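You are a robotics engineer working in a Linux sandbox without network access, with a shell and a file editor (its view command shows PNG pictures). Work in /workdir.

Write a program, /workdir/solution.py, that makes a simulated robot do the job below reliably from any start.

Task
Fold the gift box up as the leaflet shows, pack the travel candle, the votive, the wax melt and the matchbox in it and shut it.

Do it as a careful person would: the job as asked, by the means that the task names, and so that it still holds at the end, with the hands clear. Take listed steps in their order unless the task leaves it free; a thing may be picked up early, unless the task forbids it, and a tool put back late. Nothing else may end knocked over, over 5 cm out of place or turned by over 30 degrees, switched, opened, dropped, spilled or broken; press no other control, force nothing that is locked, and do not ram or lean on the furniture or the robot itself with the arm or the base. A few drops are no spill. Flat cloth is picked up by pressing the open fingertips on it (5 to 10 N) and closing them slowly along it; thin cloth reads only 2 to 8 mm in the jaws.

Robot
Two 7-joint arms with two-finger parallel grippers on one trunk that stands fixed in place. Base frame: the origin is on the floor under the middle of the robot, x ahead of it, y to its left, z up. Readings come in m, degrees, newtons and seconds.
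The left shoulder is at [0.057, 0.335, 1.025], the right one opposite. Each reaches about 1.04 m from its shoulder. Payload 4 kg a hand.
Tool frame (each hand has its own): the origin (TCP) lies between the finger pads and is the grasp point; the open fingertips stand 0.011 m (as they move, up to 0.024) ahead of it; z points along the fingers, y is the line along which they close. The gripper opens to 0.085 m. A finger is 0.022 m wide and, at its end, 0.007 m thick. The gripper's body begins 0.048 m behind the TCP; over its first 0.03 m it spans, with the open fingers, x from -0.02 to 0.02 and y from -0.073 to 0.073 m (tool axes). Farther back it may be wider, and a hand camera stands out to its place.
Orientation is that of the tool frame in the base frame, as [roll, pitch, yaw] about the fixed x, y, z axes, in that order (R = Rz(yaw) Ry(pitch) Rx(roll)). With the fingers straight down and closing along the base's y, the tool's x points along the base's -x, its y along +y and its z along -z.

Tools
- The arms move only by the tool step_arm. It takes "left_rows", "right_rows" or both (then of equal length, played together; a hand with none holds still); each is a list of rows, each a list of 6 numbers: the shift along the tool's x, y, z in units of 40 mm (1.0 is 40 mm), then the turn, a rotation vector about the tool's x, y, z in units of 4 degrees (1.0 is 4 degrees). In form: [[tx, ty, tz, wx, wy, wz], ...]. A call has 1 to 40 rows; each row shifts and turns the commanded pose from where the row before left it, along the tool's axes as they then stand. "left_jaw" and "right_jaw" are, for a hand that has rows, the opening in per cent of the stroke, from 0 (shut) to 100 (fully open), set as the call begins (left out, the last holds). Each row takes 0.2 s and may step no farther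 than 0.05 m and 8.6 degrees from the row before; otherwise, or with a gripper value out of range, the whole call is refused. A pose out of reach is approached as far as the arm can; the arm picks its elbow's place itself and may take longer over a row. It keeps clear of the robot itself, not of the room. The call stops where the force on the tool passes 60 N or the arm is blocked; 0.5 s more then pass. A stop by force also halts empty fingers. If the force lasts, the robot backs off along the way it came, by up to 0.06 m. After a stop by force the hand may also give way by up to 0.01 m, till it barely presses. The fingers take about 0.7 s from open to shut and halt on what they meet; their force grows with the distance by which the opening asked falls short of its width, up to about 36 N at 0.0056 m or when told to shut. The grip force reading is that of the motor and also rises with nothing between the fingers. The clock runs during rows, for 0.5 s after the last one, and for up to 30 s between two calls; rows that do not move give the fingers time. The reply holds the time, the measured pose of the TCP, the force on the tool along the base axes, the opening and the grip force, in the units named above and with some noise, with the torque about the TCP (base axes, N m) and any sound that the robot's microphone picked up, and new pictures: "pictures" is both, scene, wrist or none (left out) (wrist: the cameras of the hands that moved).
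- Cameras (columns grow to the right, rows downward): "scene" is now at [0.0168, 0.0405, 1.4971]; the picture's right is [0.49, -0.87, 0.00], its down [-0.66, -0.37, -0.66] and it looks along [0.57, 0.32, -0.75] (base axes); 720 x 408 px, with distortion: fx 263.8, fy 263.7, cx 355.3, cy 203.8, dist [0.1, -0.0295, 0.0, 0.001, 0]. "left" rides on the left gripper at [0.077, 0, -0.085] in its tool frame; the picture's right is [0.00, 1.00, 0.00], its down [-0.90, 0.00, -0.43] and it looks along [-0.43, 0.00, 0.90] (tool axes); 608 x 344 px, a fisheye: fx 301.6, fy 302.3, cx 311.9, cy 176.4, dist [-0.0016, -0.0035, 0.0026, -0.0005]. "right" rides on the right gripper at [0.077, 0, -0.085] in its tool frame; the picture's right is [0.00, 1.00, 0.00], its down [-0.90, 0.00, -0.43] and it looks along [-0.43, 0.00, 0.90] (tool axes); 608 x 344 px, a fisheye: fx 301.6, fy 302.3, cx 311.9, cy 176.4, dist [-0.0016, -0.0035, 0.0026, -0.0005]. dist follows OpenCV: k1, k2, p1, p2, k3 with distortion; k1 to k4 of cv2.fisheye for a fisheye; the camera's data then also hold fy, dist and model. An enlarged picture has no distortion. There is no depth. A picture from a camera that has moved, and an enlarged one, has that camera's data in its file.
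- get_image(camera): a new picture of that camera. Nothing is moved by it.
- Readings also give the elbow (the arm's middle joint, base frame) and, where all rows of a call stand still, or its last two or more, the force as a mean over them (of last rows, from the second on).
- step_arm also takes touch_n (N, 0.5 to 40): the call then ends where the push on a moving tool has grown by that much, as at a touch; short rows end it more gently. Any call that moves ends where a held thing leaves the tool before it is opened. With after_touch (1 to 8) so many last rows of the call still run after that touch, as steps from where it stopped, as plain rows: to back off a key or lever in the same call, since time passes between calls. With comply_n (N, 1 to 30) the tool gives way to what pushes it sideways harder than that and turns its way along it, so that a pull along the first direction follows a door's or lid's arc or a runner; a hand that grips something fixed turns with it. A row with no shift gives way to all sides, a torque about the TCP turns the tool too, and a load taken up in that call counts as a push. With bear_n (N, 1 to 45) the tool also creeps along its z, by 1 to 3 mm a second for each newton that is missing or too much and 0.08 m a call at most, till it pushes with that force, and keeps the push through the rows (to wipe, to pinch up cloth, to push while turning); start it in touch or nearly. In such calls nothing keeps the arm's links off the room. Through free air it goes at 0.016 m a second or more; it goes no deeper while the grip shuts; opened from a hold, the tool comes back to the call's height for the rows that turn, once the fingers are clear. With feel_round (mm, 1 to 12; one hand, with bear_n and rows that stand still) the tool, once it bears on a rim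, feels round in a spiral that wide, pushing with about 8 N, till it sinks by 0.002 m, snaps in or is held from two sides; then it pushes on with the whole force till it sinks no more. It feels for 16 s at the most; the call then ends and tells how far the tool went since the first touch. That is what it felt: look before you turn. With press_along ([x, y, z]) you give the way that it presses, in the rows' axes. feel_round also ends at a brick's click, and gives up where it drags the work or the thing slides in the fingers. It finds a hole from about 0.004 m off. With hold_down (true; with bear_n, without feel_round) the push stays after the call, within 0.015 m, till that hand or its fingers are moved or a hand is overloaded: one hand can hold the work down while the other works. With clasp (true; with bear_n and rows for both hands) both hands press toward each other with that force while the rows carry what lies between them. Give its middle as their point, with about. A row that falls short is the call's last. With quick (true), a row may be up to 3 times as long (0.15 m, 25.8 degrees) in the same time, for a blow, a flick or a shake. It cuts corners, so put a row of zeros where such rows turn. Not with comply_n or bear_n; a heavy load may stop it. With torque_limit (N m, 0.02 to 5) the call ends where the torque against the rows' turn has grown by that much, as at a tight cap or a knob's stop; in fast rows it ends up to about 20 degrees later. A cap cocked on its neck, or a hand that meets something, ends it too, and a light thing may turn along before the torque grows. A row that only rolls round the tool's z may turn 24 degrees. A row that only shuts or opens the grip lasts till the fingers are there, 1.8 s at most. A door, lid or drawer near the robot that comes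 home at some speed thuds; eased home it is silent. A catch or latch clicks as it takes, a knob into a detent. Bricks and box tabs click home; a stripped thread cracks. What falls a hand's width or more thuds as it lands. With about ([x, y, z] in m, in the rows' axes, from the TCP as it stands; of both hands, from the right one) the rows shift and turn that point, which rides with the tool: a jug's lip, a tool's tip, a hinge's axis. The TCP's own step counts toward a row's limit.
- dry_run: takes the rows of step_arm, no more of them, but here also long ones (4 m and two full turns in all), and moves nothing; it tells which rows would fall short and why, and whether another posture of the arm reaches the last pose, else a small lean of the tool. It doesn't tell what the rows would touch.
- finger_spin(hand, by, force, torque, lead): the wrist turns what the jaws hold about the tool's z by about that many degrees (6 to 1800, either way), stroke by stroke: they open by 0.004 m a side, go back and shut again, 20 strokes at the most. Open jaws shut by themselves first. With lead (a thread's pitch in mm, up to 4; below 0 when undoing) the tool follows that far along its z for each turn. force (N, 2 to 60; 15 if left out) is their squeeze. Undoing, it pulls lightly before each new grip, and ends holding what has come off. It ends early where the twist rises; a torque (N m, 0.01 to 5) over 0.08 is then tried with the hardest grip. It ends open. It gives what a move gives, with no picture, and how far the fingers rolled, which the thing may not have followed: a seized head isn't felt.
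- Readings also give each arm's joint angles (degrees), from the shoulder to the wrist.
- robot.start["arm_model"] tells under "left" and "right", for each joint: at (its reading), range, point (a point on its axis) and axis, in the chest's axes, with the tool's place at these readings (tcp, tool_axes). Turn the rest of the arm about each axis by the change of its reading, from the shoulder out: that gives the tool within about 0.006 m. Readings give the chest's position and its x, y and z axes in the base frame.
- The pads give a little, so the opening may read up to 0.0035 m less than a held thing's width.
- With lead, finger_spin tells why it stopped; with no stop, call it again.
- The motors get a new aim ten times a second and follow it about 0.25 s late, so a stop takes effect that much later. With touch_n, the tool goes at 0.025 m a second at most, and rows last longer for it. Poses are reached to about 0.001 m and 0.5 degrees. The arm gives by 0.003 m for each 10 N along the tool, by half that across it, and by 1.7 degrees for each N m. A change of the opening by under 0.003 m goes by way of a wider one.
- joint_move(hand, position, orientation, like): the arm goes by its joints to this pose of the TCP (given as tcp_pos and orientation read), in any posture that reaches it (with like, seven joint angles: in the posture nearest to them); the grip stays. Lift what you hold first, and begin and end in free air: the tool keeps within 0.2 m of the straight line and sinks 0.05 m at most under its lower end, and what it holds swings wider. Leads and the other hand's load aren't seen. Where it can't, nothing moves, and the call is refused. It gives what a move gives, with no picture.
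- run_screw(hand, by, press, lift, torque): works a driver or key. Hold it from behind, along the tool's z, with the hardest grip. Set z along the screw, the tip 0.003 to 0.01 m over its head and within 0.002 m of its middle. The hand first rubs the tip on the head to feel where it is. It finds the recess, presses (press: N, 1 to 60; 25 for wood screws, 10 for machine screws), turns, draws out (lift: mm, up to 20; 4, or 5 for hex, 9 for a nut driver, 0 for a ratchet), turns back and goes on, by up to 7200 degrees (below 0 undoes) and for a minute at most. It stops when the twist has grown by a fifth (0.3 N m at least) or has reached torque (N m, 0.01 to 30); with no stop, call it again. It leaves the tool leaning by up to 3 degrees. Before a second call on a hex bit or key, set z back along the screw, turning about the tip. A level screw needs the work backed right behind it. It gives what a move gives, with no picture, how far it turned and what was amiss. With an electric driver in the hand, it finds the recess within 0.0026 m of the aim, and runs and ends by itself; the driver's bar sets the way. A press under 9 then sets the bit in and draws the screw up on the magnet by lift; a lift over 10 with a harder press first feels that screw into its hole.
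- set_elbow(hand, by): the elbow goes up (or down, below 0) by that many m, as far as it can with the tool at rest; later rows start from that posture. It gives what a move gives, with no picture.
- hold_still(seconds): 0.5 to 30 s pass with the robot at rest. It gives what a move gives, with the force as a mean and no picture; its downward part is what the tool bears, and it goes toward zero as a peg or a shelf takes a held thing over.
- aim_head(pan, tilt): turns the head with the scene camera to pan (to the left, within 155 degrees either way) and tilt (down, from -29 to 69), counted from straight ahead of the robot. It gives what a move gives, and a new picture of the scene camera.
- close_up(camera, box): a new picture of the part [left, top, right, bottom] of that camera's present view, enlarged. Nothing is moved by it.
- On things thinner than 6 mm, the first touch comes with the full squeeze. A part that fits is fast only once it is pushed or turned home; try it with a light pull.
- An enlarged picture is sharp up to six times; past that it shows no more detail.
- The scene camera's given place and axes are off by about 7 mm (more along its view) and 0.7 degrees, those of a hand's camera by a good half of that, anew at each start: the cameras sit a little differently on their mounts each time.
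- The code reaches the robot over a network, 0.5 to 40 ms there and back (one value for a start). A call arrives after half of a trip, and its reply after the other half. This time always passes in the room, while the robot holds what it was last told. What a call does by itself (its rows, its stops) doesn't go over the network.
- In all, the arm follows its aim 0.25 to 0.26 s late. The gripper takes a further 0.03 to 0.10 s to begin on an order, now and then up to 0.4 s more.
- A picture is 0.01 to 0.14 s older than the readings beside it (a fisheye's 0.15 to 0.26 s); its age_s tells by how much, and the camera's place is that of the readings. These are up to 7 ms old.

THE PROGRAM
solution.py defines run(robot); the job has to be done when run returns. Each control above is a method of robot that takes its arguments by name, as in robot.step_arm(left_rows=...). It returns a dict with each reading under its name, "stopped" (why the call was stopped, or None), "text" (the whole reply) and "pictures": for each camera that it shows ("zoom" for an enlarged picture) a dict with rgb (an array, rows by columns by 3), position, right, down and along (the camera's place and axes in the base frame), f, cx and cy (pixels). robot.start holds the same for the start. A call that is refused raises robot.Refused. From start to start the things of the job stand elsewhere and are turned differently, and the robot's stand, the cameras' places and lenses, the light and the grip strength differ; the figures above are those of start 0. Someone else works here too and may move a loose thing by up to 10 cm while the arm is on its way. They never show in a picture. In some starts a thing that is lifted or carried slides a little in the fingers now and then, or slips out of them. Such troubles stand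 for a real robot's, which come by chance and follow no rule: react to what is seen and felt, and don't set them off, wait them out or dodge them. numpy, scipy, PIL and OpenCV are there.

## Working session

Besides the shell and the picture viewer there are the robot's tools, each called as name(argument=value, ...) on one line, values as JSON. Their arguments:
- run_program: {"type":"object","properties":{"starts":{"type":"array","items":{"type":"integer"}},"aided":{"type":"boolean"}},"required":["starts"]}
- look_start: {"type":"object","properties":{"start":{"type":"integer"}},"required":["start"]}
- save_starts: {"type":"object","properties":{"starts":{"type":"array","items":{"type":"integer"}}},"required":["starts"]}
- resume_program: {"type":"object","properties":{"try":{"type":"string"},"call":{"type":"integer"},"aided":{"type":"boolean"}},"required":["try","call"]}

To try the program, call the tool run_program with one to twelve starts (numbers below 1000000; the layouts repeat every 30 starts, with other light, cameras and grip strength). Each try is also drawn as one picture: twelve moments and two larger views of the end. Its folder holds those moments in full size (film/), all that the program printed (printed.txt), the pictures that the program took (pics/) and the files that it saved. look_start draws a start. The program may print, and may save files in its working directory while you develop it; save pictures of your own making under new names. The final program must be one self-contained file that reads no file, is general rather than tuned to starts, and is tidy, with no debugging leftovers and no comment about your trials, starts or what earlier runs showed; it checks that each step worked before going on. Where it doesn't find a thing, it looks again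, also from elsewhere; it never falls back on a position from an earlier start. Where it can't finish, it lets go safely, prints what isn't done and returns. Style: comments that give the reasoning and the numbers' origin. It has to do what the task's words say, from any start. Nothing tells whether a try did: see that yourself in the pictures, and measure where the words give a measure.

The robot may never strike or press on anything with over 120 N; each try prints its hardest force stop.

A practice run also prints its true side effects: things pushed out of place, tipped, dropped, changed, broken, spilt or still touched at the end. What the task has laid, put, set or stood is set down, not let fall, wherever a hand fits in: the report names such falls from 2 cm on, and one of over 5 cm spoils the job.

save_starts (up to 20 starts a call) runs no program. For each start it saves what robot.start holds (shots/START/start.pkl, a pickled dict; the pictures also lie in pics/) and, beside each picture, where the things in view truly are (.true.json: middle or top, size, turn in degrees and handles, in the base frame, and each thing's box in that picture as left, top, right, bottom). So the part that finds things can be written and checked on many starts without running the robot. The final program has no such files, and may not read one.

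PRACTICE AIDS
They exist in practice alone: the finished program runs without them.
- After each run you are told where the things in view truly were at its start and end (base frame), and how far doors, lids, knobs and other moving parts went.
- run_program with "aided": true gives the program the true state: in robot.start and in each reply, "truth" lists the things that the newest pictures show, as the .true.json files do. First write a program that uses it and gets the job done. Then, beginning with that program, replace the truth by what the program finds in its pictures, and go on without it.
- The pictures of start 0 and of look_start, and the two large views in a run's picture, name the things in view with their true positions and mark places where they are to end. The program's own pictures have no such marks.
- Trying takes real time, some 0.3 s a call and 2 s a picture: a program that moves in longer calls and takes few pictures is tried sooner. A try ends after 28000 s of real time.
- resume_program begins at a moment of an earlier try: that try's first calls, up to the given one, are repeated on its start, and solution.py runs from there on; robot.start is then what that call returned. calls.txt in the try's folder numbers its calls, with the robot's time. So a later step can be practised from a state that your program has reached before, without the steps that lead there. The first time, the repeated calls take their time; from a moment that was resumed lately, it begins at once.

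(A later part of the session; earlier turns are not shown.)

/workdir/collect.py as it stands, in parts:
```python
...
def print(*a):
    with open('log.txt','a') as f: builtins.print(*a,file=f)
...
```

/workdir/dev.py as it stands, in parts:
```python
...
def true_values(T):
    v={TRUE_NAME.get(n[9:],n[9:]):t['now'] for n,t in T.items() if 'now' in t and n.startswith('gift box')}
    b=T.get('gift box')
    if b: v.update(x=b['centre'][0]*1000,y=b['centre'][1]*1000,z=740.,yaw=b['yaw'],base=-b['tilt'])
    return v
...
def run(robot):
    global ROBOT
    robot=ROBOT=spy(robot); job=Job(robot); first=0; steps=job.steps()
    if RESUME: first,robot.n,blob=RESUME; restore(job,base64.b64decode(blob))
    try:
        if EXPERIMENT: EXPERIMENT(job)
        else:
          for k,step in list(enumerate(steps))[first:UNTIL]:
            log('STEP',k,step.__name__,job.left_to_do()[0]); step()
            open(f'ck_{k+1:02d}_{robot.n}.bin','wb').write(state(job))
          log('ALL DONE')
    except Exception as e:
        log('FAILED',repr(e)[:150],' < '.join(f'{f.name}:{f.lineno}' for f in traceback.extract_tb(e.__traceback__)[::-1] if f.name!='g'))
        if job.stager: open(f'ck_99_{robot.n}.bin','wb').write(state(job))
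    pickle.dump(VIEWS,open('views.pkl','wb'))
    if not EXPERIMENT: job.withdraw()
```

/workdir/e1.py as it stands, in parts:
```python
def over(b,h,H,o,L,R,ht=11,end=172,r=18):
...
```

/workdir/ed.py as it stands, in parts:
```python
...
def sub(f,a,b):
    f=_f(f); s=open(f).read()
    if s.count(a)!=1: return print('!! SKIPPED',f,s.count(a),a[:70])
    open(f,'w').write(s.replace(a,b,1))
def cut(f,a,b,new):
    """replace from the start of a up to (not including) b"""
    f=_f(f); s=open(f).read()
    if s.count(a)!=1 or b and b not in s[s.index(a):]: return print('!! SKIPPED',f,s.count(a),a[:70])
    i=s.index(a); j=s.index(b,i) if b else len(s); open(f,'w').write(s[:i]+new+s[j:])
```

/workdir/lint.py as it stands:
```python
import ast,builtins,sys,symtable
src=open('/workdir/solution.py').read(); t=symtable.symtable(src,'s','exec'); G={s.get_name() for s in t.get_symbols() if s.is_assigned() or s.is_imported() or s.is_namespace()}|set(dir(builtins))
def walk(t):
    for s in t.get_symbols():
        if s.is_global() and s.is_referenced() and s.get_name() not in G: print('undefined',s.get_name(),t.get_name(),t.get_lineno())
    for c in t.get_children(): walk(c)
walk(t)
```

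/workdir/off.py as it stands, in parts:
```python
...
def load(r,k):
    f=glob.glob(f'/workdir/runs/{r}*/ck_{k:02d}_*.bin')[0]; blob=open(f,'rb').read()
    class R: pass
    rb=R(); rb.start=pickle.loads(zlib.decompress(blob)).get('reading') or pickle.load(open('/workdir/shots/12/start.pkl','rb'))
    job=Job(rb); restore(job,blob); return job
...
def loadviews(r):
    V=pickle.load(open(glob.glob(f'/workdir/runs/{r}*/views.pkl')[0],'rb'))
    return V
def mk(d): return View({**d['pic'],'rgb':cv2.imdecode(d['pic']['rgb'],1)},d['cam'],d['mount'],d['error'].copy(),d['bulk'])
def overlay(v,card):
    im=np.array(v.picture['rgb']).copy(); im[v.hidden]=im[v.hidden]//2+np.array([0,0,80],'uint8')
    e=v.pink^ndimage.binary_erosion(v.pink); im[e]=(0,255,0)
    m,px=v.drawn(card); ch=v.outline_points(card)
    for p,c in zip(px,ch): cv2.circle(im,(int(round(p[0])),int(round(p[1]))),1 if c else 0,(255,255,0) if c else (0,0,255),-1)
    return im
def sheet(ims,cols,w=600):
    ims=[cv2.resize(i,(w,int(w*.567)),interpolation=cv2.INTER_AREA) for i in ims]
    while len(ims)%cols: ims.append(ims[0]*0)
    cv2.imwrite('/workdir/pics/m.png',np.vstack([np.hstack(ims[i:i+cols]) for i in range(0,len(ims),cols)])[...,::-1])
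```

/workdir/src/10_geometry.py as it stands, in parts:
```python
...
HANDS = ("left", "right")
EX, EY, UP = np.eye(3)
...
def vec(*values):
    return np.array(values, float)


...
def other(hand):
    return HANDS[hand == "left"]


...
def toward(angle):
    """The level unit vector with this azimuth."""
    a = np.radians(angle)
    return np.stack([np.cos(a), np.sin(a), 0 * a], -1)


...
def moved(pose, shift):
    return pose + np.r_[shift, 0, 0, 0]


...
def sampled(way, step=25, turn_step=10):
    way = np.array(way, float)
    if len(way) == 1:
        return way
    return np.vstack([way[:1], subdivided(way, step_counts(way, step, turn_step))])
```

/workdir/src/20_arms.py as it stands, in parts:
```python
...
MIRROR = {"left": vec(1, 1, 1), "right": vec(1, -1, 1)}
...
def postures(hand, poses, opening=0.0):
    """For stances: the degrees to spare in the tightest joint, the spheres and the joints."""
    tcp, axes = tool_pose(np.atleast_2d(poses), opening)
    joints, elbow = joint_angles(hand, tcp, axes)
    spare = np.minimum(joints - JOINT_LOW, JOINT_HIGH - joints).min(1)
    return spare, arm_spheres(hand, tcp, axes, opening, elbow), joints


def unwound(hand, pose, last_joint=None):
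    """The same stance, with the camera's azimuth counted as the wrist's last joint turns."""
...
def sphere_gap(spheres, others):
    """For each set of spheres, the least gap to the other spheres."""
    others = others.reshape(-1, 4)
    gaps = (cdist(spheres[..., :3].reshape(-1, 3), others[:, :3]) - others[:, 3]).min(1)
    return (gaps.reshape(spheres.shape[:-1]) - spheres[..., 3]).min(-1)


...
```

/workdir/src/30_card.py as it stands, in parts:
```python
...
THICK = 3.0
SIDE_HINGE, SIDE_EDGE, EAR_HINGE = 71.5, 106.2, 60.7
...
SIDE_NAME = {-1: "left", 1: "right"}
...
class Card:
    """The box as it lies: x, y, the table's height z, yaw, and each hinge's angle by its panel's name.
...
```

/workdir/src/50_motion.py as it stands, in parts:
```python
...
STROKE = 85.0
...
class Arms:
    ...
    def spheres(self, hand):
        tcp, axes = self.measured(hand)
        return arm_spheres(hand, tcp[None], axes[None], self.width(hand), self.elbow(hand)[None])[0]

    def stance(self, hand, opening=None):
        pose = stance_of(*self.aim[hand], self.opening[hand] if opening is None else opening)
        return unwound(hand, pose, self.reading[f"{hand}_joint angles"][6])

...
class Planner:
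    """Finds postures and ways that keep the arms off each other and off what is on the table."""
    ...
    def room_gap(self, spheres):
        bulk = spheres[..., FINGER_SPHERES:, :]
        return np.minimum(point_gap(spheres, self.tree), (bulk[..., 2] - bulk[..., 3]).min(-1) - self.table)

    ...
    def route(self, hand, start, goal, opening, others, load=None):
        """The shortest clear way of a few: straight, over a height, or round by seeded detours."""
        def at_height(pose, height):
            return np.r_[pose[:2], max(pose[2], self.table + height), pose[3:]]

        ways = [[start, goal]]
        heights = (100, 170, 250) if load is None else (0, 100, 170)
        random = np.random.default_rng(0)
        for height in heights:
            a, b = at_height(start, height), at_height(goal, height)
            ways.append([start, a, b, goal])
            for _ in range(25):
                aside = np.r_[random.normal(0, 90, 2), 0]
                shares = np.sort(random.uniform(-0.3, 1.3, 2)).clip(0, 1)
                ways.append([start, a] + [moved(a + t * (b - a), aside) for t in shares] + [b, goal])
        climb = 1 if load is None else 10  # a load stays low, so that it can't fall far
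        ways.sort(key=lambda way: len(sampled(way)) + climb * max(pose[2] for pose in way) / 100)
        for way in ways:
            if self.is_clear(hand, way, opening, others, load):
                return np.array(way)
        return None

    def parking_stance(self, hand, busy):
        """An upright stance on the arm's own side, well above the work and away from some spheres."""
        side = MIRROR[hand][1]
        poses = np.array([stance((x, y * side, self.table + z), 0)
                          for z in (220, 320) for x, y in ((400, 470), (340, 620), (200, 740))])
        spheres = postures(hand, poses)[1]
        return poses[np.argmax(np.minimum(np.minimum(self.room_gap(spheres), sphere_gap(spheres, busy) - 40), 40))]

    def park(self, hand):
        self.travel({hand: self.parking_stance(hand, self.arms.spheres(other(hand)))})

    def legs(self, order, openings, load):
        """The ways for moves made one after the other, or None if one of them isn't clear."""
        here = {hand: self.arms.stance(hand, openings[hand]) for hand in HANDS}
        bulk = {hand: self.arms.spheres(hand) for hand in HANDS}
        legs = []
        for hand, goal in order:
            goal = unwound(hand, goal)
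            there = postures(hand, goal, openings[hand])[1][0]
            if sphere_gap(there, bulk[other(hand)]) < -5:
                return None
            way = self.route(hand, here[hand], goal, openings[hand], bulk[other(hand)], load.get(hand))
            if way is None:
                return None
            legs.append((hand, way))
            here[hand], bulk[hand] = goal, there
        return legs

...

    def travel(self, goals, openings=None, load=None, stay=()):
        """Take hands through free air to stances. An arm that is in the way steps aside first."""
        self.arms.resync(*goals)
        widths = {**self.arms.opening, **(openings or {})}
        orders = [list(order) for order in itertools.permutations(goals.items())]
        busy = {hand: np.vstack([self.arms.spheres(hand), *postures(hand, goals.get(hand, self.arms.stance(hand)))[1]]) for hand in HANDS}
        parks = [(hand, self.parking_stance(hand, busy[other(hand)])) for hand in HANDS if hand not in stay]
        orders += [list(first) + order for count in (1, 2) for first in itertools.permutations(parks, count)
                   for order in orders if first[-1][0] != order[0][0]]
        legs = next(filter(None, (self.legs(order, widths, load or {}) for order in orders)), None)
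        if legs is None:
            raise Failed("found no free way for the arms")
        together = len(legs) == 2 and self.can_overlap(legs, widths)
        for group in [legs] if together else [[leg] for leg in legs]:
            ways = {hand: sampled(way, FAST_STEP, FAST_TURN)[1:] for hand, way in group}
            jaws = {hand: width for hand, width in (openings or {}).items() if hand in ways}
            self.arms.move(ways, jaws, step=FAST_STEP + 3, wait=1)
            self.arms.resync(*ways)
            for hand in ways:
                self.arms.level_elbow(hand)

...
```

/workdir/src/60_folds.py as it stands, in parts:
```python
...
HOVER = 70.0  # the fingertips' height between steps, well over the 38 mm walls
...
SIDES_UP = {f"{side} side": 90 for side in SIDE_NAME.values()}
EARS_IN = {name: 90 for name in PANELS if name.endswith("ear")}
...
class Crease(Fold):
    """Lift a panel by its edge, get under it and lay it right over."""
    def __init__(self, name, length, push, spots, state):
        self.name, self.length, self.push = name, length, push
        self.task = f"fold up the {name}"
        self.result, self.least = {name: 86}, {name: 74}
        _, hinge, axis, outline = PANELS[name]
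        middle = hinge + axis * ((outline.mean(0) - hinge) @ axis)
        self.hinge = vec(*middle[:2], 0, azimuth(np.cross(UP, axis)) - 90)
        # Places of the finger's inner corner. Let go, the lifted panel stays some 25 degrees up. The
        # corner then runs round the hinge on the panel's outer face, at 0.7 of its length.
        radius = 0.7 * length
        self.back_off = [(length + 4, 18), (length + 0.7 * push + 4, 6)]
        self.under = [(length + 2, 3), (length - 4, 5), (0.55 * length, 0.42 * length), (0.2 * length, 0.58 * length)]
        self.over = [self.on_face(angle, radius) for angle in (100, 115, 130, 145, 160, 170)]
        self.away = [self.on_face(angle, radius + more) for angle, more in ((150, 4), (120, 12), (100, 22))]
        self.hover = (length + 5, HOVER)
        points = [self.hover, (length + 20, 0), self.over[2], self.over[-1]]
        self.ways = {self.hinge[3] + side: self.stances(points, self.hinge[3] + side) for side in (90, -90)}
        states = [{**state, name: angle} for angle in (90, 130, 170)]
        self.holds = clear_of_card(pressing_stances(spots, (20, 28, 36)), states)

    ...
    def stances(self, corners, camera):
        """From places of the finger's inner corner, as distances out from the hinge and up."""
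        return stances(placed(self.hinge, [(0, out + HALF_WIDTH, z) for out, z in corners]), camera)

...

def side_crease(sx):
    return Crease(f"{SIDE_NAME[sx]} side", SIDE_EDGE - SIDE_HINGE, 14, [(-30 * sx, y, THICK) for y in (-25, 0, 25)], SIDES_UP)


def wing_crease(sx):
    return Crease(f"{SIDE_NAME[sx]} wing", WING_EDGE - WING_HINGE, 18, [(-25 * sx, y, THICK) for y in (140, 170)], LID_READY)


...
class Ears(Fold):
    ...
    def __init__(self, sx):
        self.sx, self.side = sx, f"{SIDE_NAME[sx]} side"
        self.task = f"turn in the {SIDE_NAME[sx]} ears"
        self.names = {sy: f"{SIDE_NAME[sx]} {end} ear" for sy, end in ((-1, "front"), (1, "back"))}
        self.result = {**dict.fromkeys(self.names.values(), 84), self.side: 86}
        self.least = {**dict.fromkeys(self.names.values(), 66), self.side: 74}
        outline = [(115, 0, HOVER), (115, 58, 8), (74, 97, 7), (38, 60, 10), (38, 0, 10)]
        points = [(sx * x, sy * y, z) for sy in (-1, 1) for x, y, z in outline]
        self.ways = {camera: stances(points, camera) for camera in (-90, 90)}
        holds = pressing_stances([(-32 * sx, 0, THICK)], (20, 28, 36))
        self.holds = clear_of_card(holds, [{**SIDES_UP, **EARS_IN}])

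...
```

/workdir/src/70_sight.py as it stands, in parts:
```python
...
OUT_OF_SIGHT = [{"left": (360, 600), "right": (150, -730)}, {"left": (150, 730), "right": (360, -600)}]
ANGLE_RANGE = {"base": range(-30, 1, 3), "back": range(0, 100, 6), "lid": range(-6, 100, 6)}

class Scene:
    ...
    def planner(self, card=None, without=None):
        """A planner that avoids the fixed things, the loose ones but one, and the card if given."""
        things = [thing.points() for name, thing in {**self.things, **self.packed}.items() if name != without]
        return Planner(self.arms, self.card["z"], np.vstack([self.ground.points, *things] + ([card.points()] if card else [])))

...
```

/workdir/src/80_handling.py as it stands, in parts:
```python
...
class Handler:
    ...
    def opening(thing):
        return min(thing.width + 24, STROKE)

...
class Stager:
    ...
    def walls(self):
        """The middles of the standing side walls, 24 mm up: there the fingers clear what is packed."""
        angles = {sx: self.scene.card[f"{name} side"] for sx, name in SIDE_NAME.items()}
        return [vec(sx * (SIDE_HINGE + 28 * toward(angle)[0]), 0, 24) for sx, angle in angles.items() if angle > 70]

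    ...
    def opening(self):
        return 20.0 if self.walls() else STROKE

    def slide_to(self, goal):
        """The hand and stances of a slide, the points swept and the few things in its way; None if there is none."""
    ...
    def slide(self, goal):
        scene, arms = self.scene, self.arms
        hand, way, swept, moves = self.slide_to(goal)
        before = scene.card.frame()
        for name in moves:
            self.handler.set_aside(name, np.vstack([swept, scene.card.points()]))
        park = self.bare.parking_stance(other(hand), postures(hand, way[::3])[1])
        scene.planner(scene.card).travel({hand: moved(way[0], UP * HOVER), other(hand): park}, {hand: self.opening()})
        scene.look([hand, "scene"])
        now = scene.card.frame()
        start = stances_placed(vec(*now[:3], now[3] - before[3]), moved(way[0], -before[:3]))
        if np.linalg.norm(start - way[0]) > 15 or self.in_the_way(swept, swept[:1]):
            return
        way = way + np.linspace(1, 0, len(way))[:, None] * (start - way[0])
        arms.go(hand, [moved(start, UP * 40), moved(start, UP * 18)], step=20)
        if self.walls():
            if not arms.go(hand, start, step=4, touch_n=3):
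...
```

```bash
cd /workdir && sed -n 150,200p lib.py; for r in 017 018 019 020 021 022 023; do echo == $r; head -24 runs/${r}_start1/log.txt | cut -c1-200; done 2>/dev/null | head -90
```

```text
    go(b,h,[P(38,38,14),P(30,45,48)],step=20)
def nudge(b,h,sx):
    R=tool(0,0,-90)
    def T(x,z): return b.P((sx*x,0,z),R)
    go(b,h,[T(105,48),T(100,15)],step=30)
    go(b,h,[T(86,15),T(92,15),T(100,15)],step=4)
def see(b,tag,c=(0,-60,20),half=130):
    b.st(tag); b.zoom(c,half); b.ang()



def front(b,h):
    R=tool(0,0,-90); o=V(0,-1,0)
    def T(y,z,w=0): return b.P((0,y,z),R,w)
    def C(y,z): return T(y-11,z)
    catch(b,h,V(0,-102,0),o,37,R,top=70,ht=11)
    go(b,h,[C(-133,32),C(-148,20),C(-148,5)],step=12); resync(b,h); see(b,'back'); b.setbox()
    go(b,h,[C(-132,5),C(-125,15),C(-114,31),C(-100,44),C(-88,51)],step=10,wait=1); b.st('45')
    go(b,h,[C(-73,56),C(-58,57),C(-45,54)],step=8,wait=1)
    go(b,h,[C(-40,48),C(-38,42),C(-38,37)],step=6,wait=1)
    R=tool(0,0,0 if h=='right' else 180); g=other(h)
    def T(y,z,w=0): return b.P((22,y,z),R,w)
    go(b,h,[b.P((0,-47,37),R)],rstep=8.5,wait=1); see(b,'spun')
    R0=R
    def T(y,z,w=0,x=0): return b.P((x,y,z),R,w)
    w=30
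    go(b,h,[T(-53,37,w),T(-53,26,w),T(-53,15,w)],w=w,step=4,wait=1); see(b,'15')
    go(b,h,[T(-60.7,12,8)],w=8,step=3,wait=3); print(b.r[h+'_gripper_width'],b.r[h+'_gripper_force']); see(b,'pinch')
    lift(b,g,60); resync(b,g)
    RP=tool(35,180,-90)
    go(b,g,[b.P((-60,0,70),RP),b.P((-52,-59,56),RP)]); see(b,'presser')
    go(b,g,b.shift(g,(0,0,-20)),touch_n=3,step=2); b.st('touch')
    for F in (15,25,40):
        go(b,g,b.cmd[g],wait=6,bear_n=F,press_along=b.along(g,-UP)); print(b.r['text'][-300:]); see(b,'press')
    lift(b,g,40)
    go(b,h,b.cmd[h],w=30,wait=2)
    lift(b,h); go(b,h,b.shift(h,(120,0,0))); see(b,'free')
def press(b,g,p,R,n=28):
    go(b,g,b.P(V(*p)+UP*10,R))
    go(b,g,b.shift(g,(0,0,-15)),touch_n=3,step=2)
    go(b,g,b.cmd[g],wait=6,bear_n=n,comply_n=1,hold_down=True,press_along=b.along(g,-UP))
def crease(b,h,H,o,L,R,ht=11,end=172,r=19):
    catch(b,h,H,o,L,R,top=60,ht=ht)
    def C(a,r,dz=0):
        a=np.radians(a); n=o*np.sin(a)-UP*np.cos(a)
        return b.P(H+UP*(1.5+dz)+(o*np.cos(a)+UP*np.sin(a))*r+n*1.5+o*ht,R)
    way=[C(a,r) for a in np.arange(80,end,15)]+[C(end,r,-7)]
    go(b,h,way,step=6,wait=2); b.st('over')
    go(b,h,[C(150,r+4),C(120,r+12),C(100,r+22)],step=12); resync(b,h)
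import numpy as np
from scipy.spatial.transform import Rotation as Rot
== 017
  STOP stopped in row 6 (left hand): the force on the tool changed by as much []
[4] touch L [-25.   33.3   6.5] [0.3 0.3 1.7] R [ 100.  -102.4   90.7] [-0.7 -0.5 -0.2]
[5] hold L [-24.8  33.5   4.9] [-1.9 -3.1 22.1] R [ 100.  -102.8   90.8] [ 0.1  0.1 -0. ]
  STOP stopped in row 6 (right hand): the force on the tool changed by as muc []
[9] push L [-24.8  33.8   4.9] [-0.3 -0.8 27.3] R [  -0.5 -143.5   -0.4] [ 0.4 -5.8  3.2]
[10] up L [-24.8  35.4   4.6] [-0.9  1.1 27.7] R [   0.2 -126.1   30.4] [ 2.1 -7.9  5.8]
   resync right [ 0.5  4.9 -2.2]
[11] back L [-24.8  35.4   4.6] [-0.4  1.6 28.1] R [   0.6 -155.1    0.8] [ 0.2 -0.6  0.6]
[12]  BW=0 FW=1 IW=1 LBE=87 LFE=86 LS=64 RBE=88 RFE=84 RS=56 WT=15 | box [-0.3  3.   1. ] yaw -96.0 tilt 0
[13] 35 L [-24.5  32.6   4.6] [-1.1  0.2 28.5] R [   0.1 -133.1   26.4] [ 2.9 -4.1  3.2]
[14]  BW=0 FW=2 IW=13 LBE=87 LFE=86 LS=64 RBE=88 RFE=84 RS=56 WT=46 | box [0. 0. 1.] yaw -96.0 tilt 0
[15] 72 L [-24.5  32.6   4.6] [-0.7  1.3 27.5] R [ -0.6 -96.8  50. ] [ 1.8 -2.3  0.5]
[16]  BW=0 FW=32 IW=12 LBE=87 LFE=86 LS=64 RBE=88 RFE=84 RS=56 WT=63 | box [0. 0. 1.] yaw -96.0 tilt 0
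[17] 90 L [-24.5  32.6   4.6] [-0.3  0.7 28.2] R [ -0.6 -55.   55.9] [ 1.4 -1.4  2.7]
[18]  BW=0 FW=73 IW=10 LBE=87 LFE=87 LS=64 RBE=88 RFE=93 RS=57 WT=61 | box [0. 0. 1.] yaw -96.0 tilt 0
[19] flat L [-24.5  32.6   4.6] [-0.3  1.3 28.6] R [ -1.  -40.   46.4] [ 0.1  3.3 11.5]
[20]  BW=0 FW=90 IW=14 LBE=87 LFE=118 LS=68 RBE=88 RFE=121 RS=62 WT=61 | box [0. 0. 1.] yaw -96.0 tilt 0
[21] open L [-24.5  32.6   4.6] [-0.4  1.1 28.3] R [ -1.2 -49.   43. ] [0.1 2.7 7.2]
[22]  BW=0 FW=98 IW=11 LBE=87 LFE=134 LS=73 RBE=88 RFE=138 RS=68 WT=61 | box [0. 0. 1.] yaw -96.0 tilt 0
[23] 30 L [-24.5  32.5   4.5] [-0.4  1.2 28.8] R [ -1.4 -48.1  41.1] [ 3.8  2.1 17.2]
[24]  BW=0 FW=99 IW=15 LBE=87 LFE=137 LS=74 RBE=88 RFE=141 RS=70 WT=59 | box [0. 0. 1.] yaw -96.0 tilt 0
[25] 19 L [-24.6  32.4   4.6] [-0.2  0.8 29.5] R [ -1.2 -42.7  38.1] [ 5.5  7.9 32. ]
[26]  BW=0 FW=100 IW=26 LBE=87 LFE=138 LS=75 RBE=88 RFE=143 RS=71 WT=53 | box [0. 0. 1.] yaw -96.0 tilt 0
0.0001
== 018
  STOP stopped in row 6 (left hand): the force on the tool changed by as much []
[4] touch L [-24.4  10.2   5.1] [ 0.2 -0.5  2.4] R [125.   -1.7  60.5] [ 0.2 -0.4 -0.7]
[5] hold L [-24.3  10.3   3.4] [-1.9 -3.1 22.5] R [125.3  -2.2  60.7] [-0.1 -0.   0.1]
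[7] in L [-24.3  10.2   3.4] [-1.6 -1.8 27.9] R [91.1 -2.6 16.2] [1.2 0.1 0.6]
[8]  BW=0 FW=0 IW=-0 LBE=87 LFE=86 LS=64 RBE=88 RFE=84 RS=81 WT=-0 | box [-0.1  1.   1. ] yaw -96.0 tilt 0
[9] out L [-24.3  10.2   3.4] [-0.1 -2.  28.3] R [100.   -2.5  15.2] [0.7 0.3 0.1]
[10]  BW=0 FW=0 IW=-0 LBE=87 LFE=86 LS=64 RBE=88 RFE=84 RS=70 WT=-0 | box [-0.1  1.   1. ] yaw -96.0 tilt 0
[11] in L [-24.3  10.2   3.4] [-0.2 -1.2 28.3] R [88.  -2.9 15.3] [ 1.   0.8 -0.1]
[12]  BW=0 FW=0 IW=-0 LBE=87 LFE=86 LS=64 RBE=88 RFE=84 RS=86 WT=-0 | box [-0.1  1.   1. ] yaw -96.0 tilt 0
[13] out L [-24.3  10.2   3.4] [ 0.5 -1.1 27.2] R [100.2  -1.8  15.8] [-0.2  1.2  0.1]
[14]  BW=0 FW=0 IW=-0 LBE=87 LFE=86 LS=64 RBE=88 RFE=84 RS=70 WT=-0 | box [-0.1  1.   1. ] yaw -96.0 tilt 0
[15] in L [-24.3  10.2   3.4] [ 0.3 -1.3 28.6] R [85.2 -2.4 14.9] [ 1.9  0.8 -0.6]
[16]  BW=0 FW=0 IW=-0 LBE=87 LFE=86 LS=64 RBE=88 RFE=84 RS=91 WT=-0 | box [-0.1  1.   1. ] yaw -96.0 tilt 0
[17] out L [-24.3  10.3   3.4] [-0.3 -1.6 28.6] R [100.7  -2.   15.5] [0.1 0.5 0. ]
[18]  BW=0 FW=0 IW=-0 LBE=87 LFE=86 LS=64 RBE=88 RFE=84 RS=70 WT=-0 | box [-0.1  1.   1. ] yaw -96.0 tilt 0
[19] in L [-24.3  10.3   3.4] [-1.2 -0.3 29.3] R [84.2 -1.4 15.6] [5.6 0.4 2.1]
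[20]  BW=0 FW=0 IW=-0 LBE=87 LFE=86 LS=64 RBE=88 RFE=84 RS=93 WT=-0 | box [-0.1  1.   1. ] yaw -96.0 tilt 0
[21] out L [-24.3  10.3   3.4] [-0.9 -1.1 28.1] R [100.8  -2.4  15.9] [-0.2 -0.3  0.8]
[22]  BW=0 FW=0 IW=-0 LBE=87 LFE=86 LS=64 RBE=88 RFE=84 RS=70 WT=-0 | box [-0.1  1.   1. ] yaw -96.0 tilt 0
[23] flat L [-34.7  12.9   3.2] [-14.5  -1.1  29. ] R [73.6 -1.9 11.2] [32.8  0.3 22.8]
[24]  BW=0 FW=0 IW=-0 LBE=87 LFE=86 LS=64 RBE=88 RFE=84 RS=93 WT=-0 | box [-11.4   2.8   1. ] yaw -97.0 tilt 0
[25] out L [-31.2  13.3   3.3] [-9.7 -0.7 27.7] R [101.1  -2.3  22.7] [ 0.8 -1.   0. ]
[26]  BW=0 FW=1 IW=-0 LBE=87 LFE=86 LS=64 RBE=88 RFE=84 RS=70 WT=-0 | box [-27.6   4.1   1. ] yaw -100.0 tilt 0
== 019
  STOP  ['left hand out of reach, approached as far as the arm can: row 14 (row 14: joint 7 at its end (1 is at the shoulder); short by 0.011 m and 4.0 degrees)']
  STOP  ['left hand out of reach, approached as far as the arm can: row 1 (row 1: joint 7 at its end (1 is at the shoulder); short by 0.024 m and 3.0 degrees)']
  STOP  ['left hand out of reach, approached as far as the arm can: row 2 (row 2: joint 7 at its end (1 is at the shoulder); short by 0.0 m and 0.0 degrees)']
  STOP stopped in row 5 (right hand): the force on the tool changed by as muc []
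[8] push L [-45.2  -2.9  58.8] [ 0.1 -0.1  0. ] R [98.7 -1.1 -0.2] [2.  0.1 3. ]
[9] up L [-45.3  -2.8  58.8] [0.3 0.3 0.2] R [82.1 -1.1 27.4] [0.1 1.6 0.1]
[10] over L [-45.2  -2.9  58.9] [-0.4 -0.1  0.5] R [48.1 -0.5  2.6] [1.2 0.7 2.5]
[11]  BW=0 FW=0 IW=0 LBE=0 LFE=0 LS=0 RBE=0 RFE=0 RS=0 WT=0 | box [-16.2   1.3   1. ] yaw -98.0 tilt 0
   resync right [ 0.2 -1.9 -0.6]
[12] free L [-45.2  -2.9  58.8] [-0.6 -0.2  0.6] R [100.2  -2.   43.4] [0.4 0.5 0.6]
[13]  BW=0 FW=0 IW=0 LBE=0 LFE=0 LS=0 RBE=0 RFE=0 RS=0 WT=0 | box [-16.2   1.3   1. ] yaw -98.0 tilt 0
[15] swept L [-45.2  -2.9  58.8] [1.  0.9 0.5] R [ 56.3 -26.4   9.5] [-1.   0.3  1.2]
[18] swept L [-45.2  -2.9  58.8] [-0.1 -0.  -0.1] R [56.7 28.3 10.2] [-0.5 -0.5  0.8]
   resync left [ -0.7   0.3 -10. ]
[22] ears BW=0 FW=0 IW=0 LBE=0 LFE=0 LS=0 RBE=0 RFE=0 RS=0 WT=0 | box [-16.2   1.3   1. ] yaw -98.0 tilt 0
  STOP stopped in row 5 (right hand): the force on the tool changed by as muc []
  STOP stopped in row 5 (left hand): the force on the tool changed by as much []
[30] push L [-111.7   -1.    -0.1] [-8.3 -0.3  3.7] R [30.3  0.9  7.4] [ 1.2 -0.4 28.7]
[31] up L [-94.9  -1.   29.4] [-8.9 -0.7  5.3] R [30.5  0.8  7.4] [ 1.4 -1.  28.7]
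[32] over L [-51.2  -0.5  13.5] [-16.4  -7.7  23.3] R [30.8  1.   7.2] [ 1.5  0.4 28.3]
[33]  BW=0 FW=0 IW=-0 LBE=-48 LFE=-48 LS=153 RBE=0 RFE=0 RS=0 WT=-0 | box [0. 0. 1.] yaw -99.0 tilt 0
   resync left [ 5.4 -0.6 -1. ]
[34] free L [-94.6  -0.7  43. ] [-0.4 -0.3  0.2] R [31.   1.   7.4] [ 1.6 -0.6 28.8]
[35]  BW=0 FW=0 IW=-0 LBE=-35 LFE=-35 LS=81 RBE=0 RFE=0 RS=0 WT=-0 | box [0. 0. 1.] yaw -99.0 tilt 0
== 020
  STOP stopped in row 6 (left hand): the force on the tool changed by as much []
  STOP stopped in row 4 (right hand): the force on the tool changed by as muc []
[8] push L [-31.5  -0.1   3.1] [-0.4 -1.2 28.7] R [111.9  -0.7  -0.4] [7.6 0.1 2.2]
[9] up L [-32.    0.    3.1] [-1.5 -2.  29. ] R [94.5 -0.5 29.1] [ 9.6 -2.   6.8]
[10] over L [-32.3   0.2   3. ] [-1.5 -1.4 29.1] R [50.9  0.  12.8] [15.5 -3.6 20.6]
[11]  BW=0 FW=0 IW=-0 LBE=0 LFE=0 LS=0 RBE=-53 RFE=-53 RS=154 WT=-0 | box [0. 0. 1.] yaw -96.0 tilt 0
   resync right [-5.9 -0.6  0.2]
[12] free L [-32.3   0.1   3.1] [-2.3 -1.4 29.7] R [93.9 -0.6 44.2] [ 0.2 -0.1 -0.3]
[13]  BW=0 FW=0 IW=-0 LBE=0 LFE=0 LS=0 RBE=-36 RFE=-36 RS=81 WT=-0 | box [0. 0. 1.] yaw -96.0 tilt 0
[15] swept L [-32.3   0.3   3.1] [-1.6 -1.5 29.1] R [ 47.9 -33.3   9.8] [-1.8  0.4 -0.5]
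[18] swept L [-32.2   0.3   3.1] [-1.4 -0.7 28.1] R [49.2 33.  10.6] [-0.9  1.1  0.8]
   resync left [ -3.7  -4.7 -13.9]
[22] ears BW=0 FW=0 IW=-0 LBE=0 LFE=0 LS=0 RBE=80 RFE=81 RS=74 WT=-0 | box [-0.9 -1.1  2. ] yaw -96.0 tilt 0
  STOP stopped in row 4 (right hand): the force on the tool changed by as muc []
  STOP stopped in row 5 (left hand): the force on the tool changed by as much []
```

```bash
cd /workdir && cat > /tmp/a.py <<'E'
exec(open('/workdir/off.py').read())
V=loadviews('047_start62')
print([(d['n'],d['cam']) for d in V])
sel=[d for d in V if 111<=d['n']<=121][:6]
ims=[]
for d in sel:
    v=mk(d); t=true_values(d['truth']); c=Card({**t,'base':0}); ims.append(overlay(v,c))
sheet(ims,2,760)
E
python3 /tmp/a.py
```

```text
[(3, 'scene'), (4, 'scene'), (7, 'left'), (11, 'left'), (14, 'left'), (19, 'scene'), (21, 'scene'), (22, 'scene'), (25, 'right'), (28, 'right'), (31, 'right'), (33, 'scene'), (35, 'left'), (36, 'right'), (37, 'scene'), (41, 'right'), (52, 'left'), (53, 'right'), (54, 'scene'), (57, 'left'), (58, 'right'), (59, 'scene'), (63, 'left'), (74, 'left'), (75, 'right'), (76, 'scene'), (78, 'left'), (79, 'right'), (80, 'scene'), (84, 'left'), (90, 'left'), (91, 'right'), (92, 'scene'), (94, 'left'), (95, 'right'), (96, 'scene'), (100, 'left'), (111, 'left'), (112, 'right'), (113, 'scene'), (115, 'left'), (116, 'right'), (117, 'scene'), (121, 'left'), (126, 'left'), (127, 'right'), (128, 'scene'), (130, 'left'), (131, 'right'), (132, 'scene'), (136, 'left'), (141, 'left'), (142, 'right'), (143, 'scene'), (147, 'left'), (159, 'left')]
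```

View /workdir/pics/m.png

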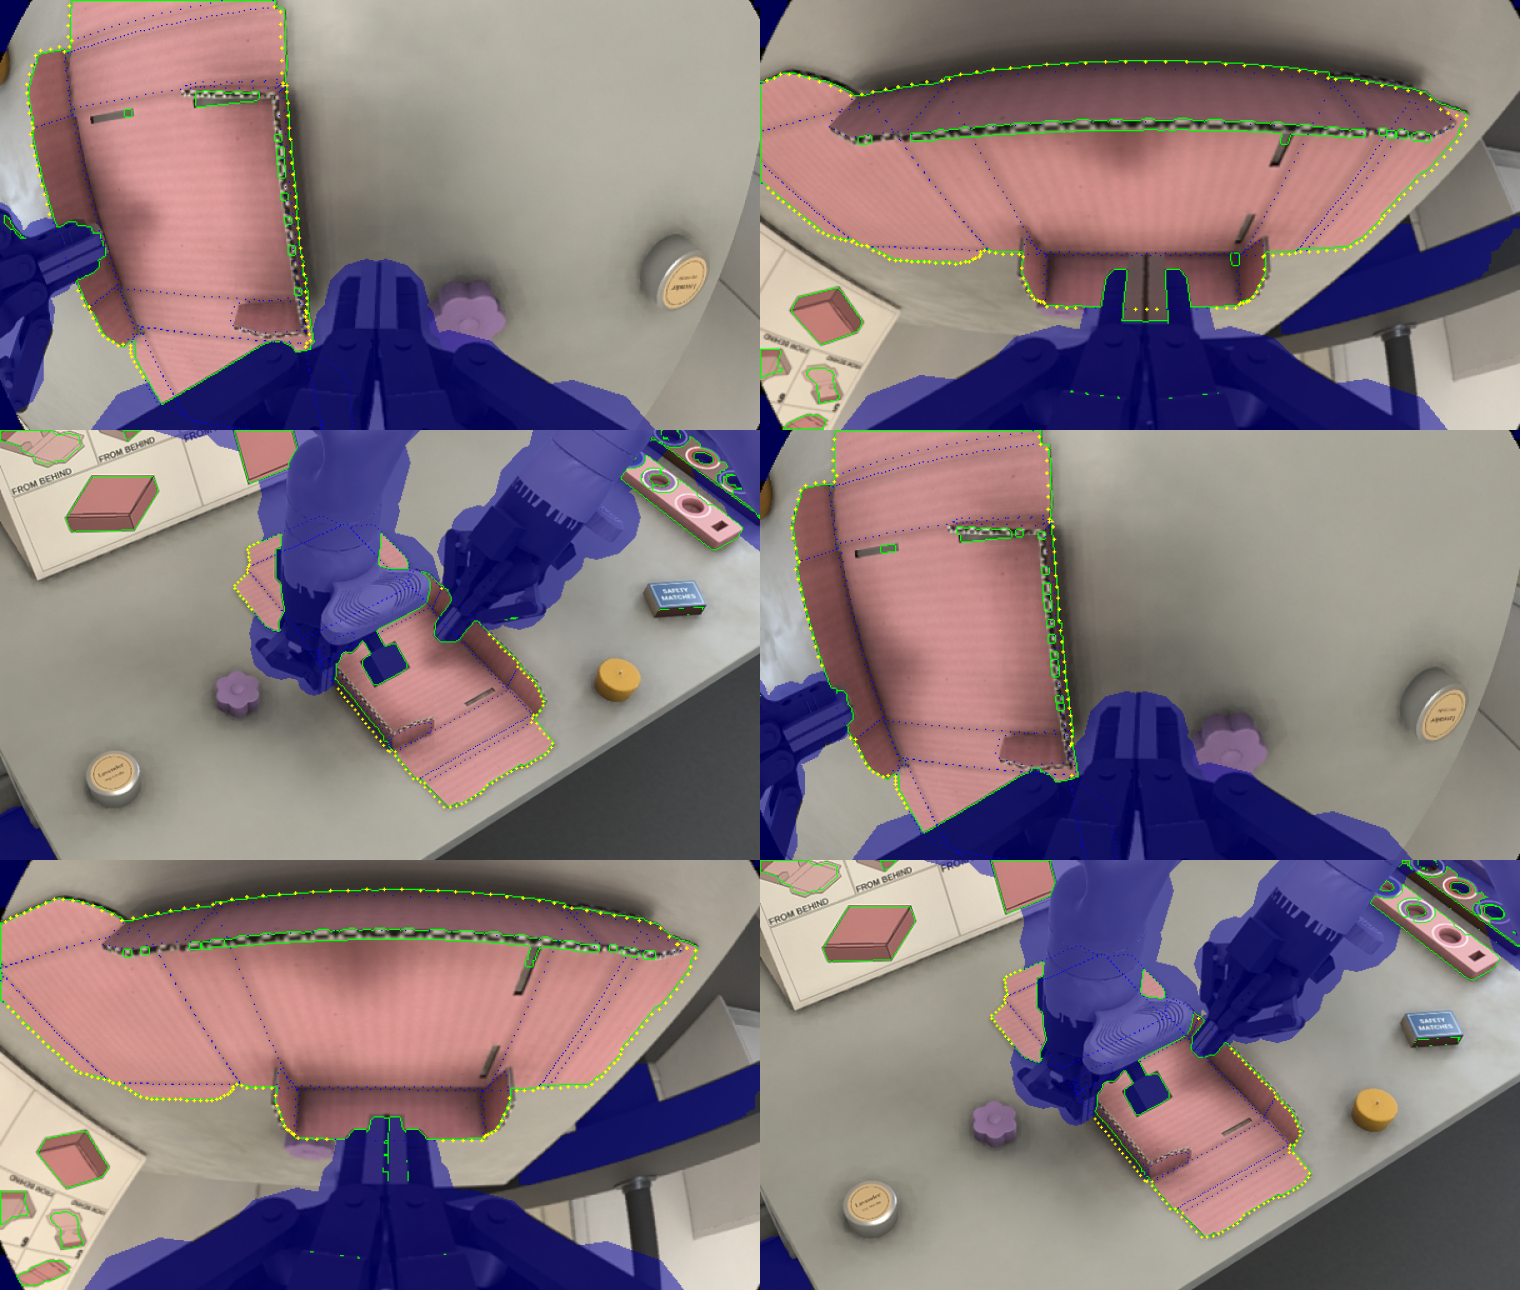

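```bash
cd /workdir && cat > /tmp/a.py <<'E'
exec(open('/workdir/off.py').read())
job=load('047_start62',99); sc=job.scene; st=job.stager; arms=job.arms
goal=vec(500,100,739.7,210)
hand,way,swept,moves=st.slide_to(goal); print(hand,moves,way[0],way[-1])
park=st.bare.parking_stance(other(hand),postures(hand,way[::3])[1]); print(park)
P=sc.planner(sc.card)
for h in HANDS: print(h,arms.stance(h),arms.reading[h+'_joint angles'],arms.opening[h])
_c=Planner.is_clear
def dbg(h,g,op):
    g=unwound(h,g); s=arms.stance(h,op); oth=arms.spheres(other(h))
    poses=sampled([s,np.r_[s[:2],max(s[2],990),s[3:]],np.r_[g[:2],max(g[2],990),g[3:]],g]); spare,sph,j=postures(h,poses,op)
    print(h,'spare',spare,'\nroom',P.room_gap(sph),'\narm',sphere_gap(sph,oth)); print(P.route(h,s,g,op,oth))
dbg(hand,moved(way[0],UP*HOVER),20); dbg(other(hand),park,arms.opening[other(hand)])
E
python3 /tmp/a.py
```

```text
right [] [644.4 -64.3 763.7   0.    0.  404.3] [431.2  60.3 763.7   0.    0.  300. ]
[200.  740.  959.7   0.    0.    0. ]
left [ 618.4  243.2  811.9   -0.1    0.2 -135. ] [1.3, 47.1, -13.7, 77.3, 11.7, 56.9, 117.9] 49
right [604.5 -25.3 789.1  26.1 -25.7 -45.6] [13.3, 73.6, -0.6, 32.5, -30.0, 94.5, -55.9] 0
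right spare [ 12.   11.2  10.    8.2   5.9   2.8  -1.5  -8.  -20.  -20.  -20.  -20.  -20.  -14.2  -7.6  -3.1   0.8   4.3   7.5  10.6  15.7  19.9  23.4  26.4  29.   31.2  33.1] 
room [42.5 57.7 60.  60.  60.  60.  60.  60.  60.  60.  60.  60.  60.  60.  60.  60.  60.  60.  60.  60.  60.  60.  60.  60.  60.  60.  60. ] 
arm [200.5 198.1 191.1 184.5 179.7 177.  175.  170.9 169.1 169.6 172.3 175.  178.  181.  181.7 181.5 181.8 182.9 179.1 169.8 168.9 170.  171.7 164.4 156.5 150.6 147. ]
[[604.5 -25.2 789.   26.1 -25.7 -45.6]
 [644.4 -64.3 833.7   0.    0.   44.3]]
left spare [37.1 36.5 34.9 33.5 32.3 31.2 30.3 29.6 29.  26.2 23.6 21.1 18.8 16.6 14.6 12.7 10.9  9.3  7.8  6.5  5.3  4.4  3.6  3.   2.7  2.5  2.6  2.8  3.3  4.   4.9  6.   7.3  8.7 10.2 11.  11.8] 
room [50.4 50.2 50.3 50.7 51.2 57.6 60.  60.  60.  60.  60.  60.  60.  60.  60.  60.  54.3 32.4 11.4  0.4 -1.6 -1.6 -2.2 -2.4 -2.  -2.7 -2.3  0.5 -1.3 -1.9 -1.2 10.9 31.7 53.6 60.  60.  57.5] 
arm [202.3 206.6 212.7 220.1 228.  237.1 244.6 253.6 260.5 280.8 301.  315.9 331.4 347.6 364.5 382.  400.2 419.1 438.8 459.2 480.3 502.1 524.7 548.  560.4 562.2 564.2 566.4 568.9 571.8 575.  578.7 582.8
 587.2 592.1 593.6 595.3]
None
```

```bash
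cd /workdir && cat ed.py && cat > /tmp/e.py <<'E'
exec(open('/workdir/ed.py').read())
sub('50','heights = (100, 170, 250) if load is None else (0, 100, 170)','heights = (100, 170, 250, 330) if load is None else (0, 100, 170)')
cut('50','    def parking_stance(self, hand, busy):','    def legs(self','''    def parking_stance(self, hand, busy):
        """An upright stance on the arm's own side, well above the work and away from some spheres."""
        arms, side = self.arms, MIRROR[hand][1]
        poses = np.array([stance((x, y * side, self.table + z), 0)
                          for z in (220, 320) for x, y in ((400, 470), (280, 480), (340, 620), (200, 740))])
        spare, spheres, _ = postures(hand, poses)
        margins = np.min([4 * spare + 20, self.room_gap(spheres), sphere_gap(spheres, busy) - 40], 0)
        poses = poses[np.argsort(-np.minimum(margins, 40), kind="stable")]
        for pose in poses:
            if self.route(hand, arms.stance(hand), unwound(hand, pose), arms.opening[hand], arms.spheres(other(hand))) is not None:
                return pose
        return poses[0]

    def park(self, hand):
        self.travel({hand: self.parking_stance(hand, self.arms.spheres(other(hand)))})

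''')
cut('50','        orders = [list(order) for order in itertools.permutations(goals.items())]','        if legs is None:','''        legs = next(filter(None, (self.legs(order, widths, load or {}) for order in self.orders(goals, stay))), None)
''')
sub('50','''    def travel(self, goals''','''    def orders(self, goals, stay):
        """The orders in which hands can go to their goals: directly, and then with arms stepping aside first."""
        direct = [list(order) for order in itertools.permutations(goals.items())]
        yield from direct
        busy = {hand: np.vstack([self.arms.spheres(hand), *postures(hand, goals.get(hand, self.arms.stance(hand)))[1]]) for hand in HANDS}
        parks = [(hand, self.parking_stance(hand, busy[other(hand)])) for hand in HANDS if hand not in stay]
        yield from (list(first) + order for count in (1, 2) for first in itertools.permutations(parks, count)
                    for order in direct if first[-1][0] != order[0][0])

    def travel(self, goals''')
sub('50','"""Take hands through free air to stances. An arm that is in the way steps aside first."""','"""Take hands through free air to stances."""')
sub('80','''        park = self.bare.parking_stance(other(hand), postures(hand, way[::3])[1])
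        scene.planner(scene.card).travel({hand: moved(way[0], UP * HOVER), other(hand): park}, {hand: self.opening()})
''','''        planner = scene.planner(scene.card)
        park = planner.parking_stance(other(hand), postures(hand, way[::3])[1])
        planner.travel({hand: moved(way[0], UP * HOVER), other(hand): park}, {hand: self.opening()})
''')
# folds
sub('60','''        # corner then runs round the hinge on the panel's outer face, at 0.7 of its length.
        radius = 0.7 * length
''','''        # corner then runs round the hinge on the panel's outer face, 6.5 mm from its edge.
        radius = length - 6.5
''')
sub('60','''self.result, self.least = {name: 86}, {name: 74}''','''self.result, self.least = {name: 86}, {name: 60}''')
sub('60','''        self.result = {**dict.fromkeys(self.names.values(), 84), self.side: 86}
        self.least = {**dict.fromkeys(self.names.values(), 66), self.side: 74}''','''        self.result, self.least = dict.fromkeys(self.names.values(), 85), dict.fromkeys(self.names.values(), 66)''')
sub('60','''def side_crease(sx):
    return Crease(f"{SIDE_NAME[sx]} side", SIDE_EDGE - SIDE_HINGE, 14, [(-30 * sx, y, THICK) for y in (-25, 0, 25)], SIDES_UP)
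''','''def side_crease(sx):
    """The ears meet the flat card when their wall is laid over. That stops it early and bends them outward."""
    name = SIDE_NAME[sx]
    fold = Crease(f"{name} side", SIDE_EDGE - SIDE_HINGE, 14, [(-30 * sx, y, THICK) for y in (-25, 0, 25)], SIDES_UP)
    fold.result = {f"{name} side": 81, f"{name} front ear": -25, f"{name} back ear": -25}
    return fold
''')
sub('70','''ANGLE_RANGE = {"base": range(-30, 1, 3), "back": range(0, 100, 6), "lid": range(-6, 100, 6)}''','''ANGLE_RANGE = {"base": range(-30, 1, 3), "back": range(0, 100, 6), "lid": range(-6, 100, 6),
               **dict.fromkeys(EARS_IN, range(-40, 125, 8))}''')
E
python3 /tmp/e.py; sed -i 's/        if job.stager: open/        if job.scene.ground and job.scene.ground.points is not None: open/' dev.py; grep -n "Lid\b" src/*.py | head -3; python3 /tmp/a.py | tail -12
```

```text
import glob
def _f(f): return glob.glob(f'/workdir/src/{f}*.py')[0] if f.isdigit() else '/workdir/'+f
def sub(f,a,b):
    f=_f(f); s=open(f).read()
    if s.count(a)!=1: return print('!! SKIPPED',f,s.count(a),a[:70])
    open(f,'w').write(s.replace(a,b,1))
def cut(f,a,b,new):
    """replace from the start of a up to (not including) b"""
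    f=_f(f); s=open(f).read()
    if s.count(a)!=1 or b and b not in s[s.index(a):]: return print('!! SKIPPED',f,s.count(a),a[:70])
    i=s.index(a); j=s.index(b,i) if b else len(s); open(f,'w').write(s[:i]+new+s[j:])
room [42.5 57.7 60.  60.  60.  60.  60.  60.  60.  60.  60.  60.  60.  60.  60.  60.  60.  60.  60.  60.  60.  60.  60.  60.  60.  60.  60. ] 
arm [200.5 198.1 191.1 184.5 179.7 177.  175.  170.9 169.1 169.6 172.3 175.  178.  181.  181.7 181.5 181.8 182.9 179.1 169.8 168.9 170.  171.7 164.4 156.5 150.6 147. ]
[[604.5 -25.2 789.   26.1 -25.7 -45.6]
 [644.4 -64.3 833.7   0.    0.   44.3]]
left spare [37.1 36.5 34.9 33.5 32.3 31.2 30.3 29.6 29.  26.2 23.6 21.1 18.8 16.6 14.6 12.7 10.9  9.3  7.8  6.5  5.3  4.4  3.6  3.   2.7  2.5  2.6  2.8  3.3  4.   4.9  6.   7.3  8.7 10.2 11.  11.8] 
room [50.4 50.2 50.3 50.7 51.2 57.6 60.  60.  60.  60.  60.  60.  60.  60.  60.  60.  54.3 32.4 11.4  0.4 -1.6 -1.6 -2.2 -2.4 -2.  -2.7 -2.3  0.5 -1.3 -1.9 -1.2 10.9 31.7 53.6 60.  60.  57.5] 
arm [202.3 206.6 212.7 220.1 228.  237.1 244.6 253.6 260.5 280.8 301.  315.9 331.4 347.6 364.5 382.  400.2 419.1 438.8 459.2 480.3 502.1 524.7 548.  560.4 562.2 564.2 566.4 568.9 571.8 575.  578.7 582.8
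 587.2 592.1 593.6 595.3]
[[ 618.4  243.2  811.9   -0.1    0.2 -135. ]
 [ 618.4  243.2 1069.7   -0.1    0.2 -135. ]
 [ 200.   740.  1069.7    0.     0.     0. ]
 [ 200.   740.   959.7    0.     0.     0. ]]
```

```bash
cd /workdir && cat > /tmp/e.py <<'E'
exec(open('/workdir/ed.py').read())
sub('80','''        angles = {sx: self.scene.card[f"{name} side"] for sx, name in SIDE_NAME.items()}
        return [vec(sx * (SIDE_HINGE + 28 * toward(angle)[0]), 0, 24) for sx, angle in angles.items() if angle > 70]''',
'''        return [vec(sx * (SIDE_HINGE + 4), 0, 24) for sx, name in SIDE_NAME.items() if self.scene.card[f"{name} side"] > 55]''')
sub('80','return 20.0 if self.walls() else STROKE','return 22.0 if self.walls() else STROKE')
E
python3 /tmp/e.py; ./B until=15 && python3 lint.py
```

```text
(no output)
```

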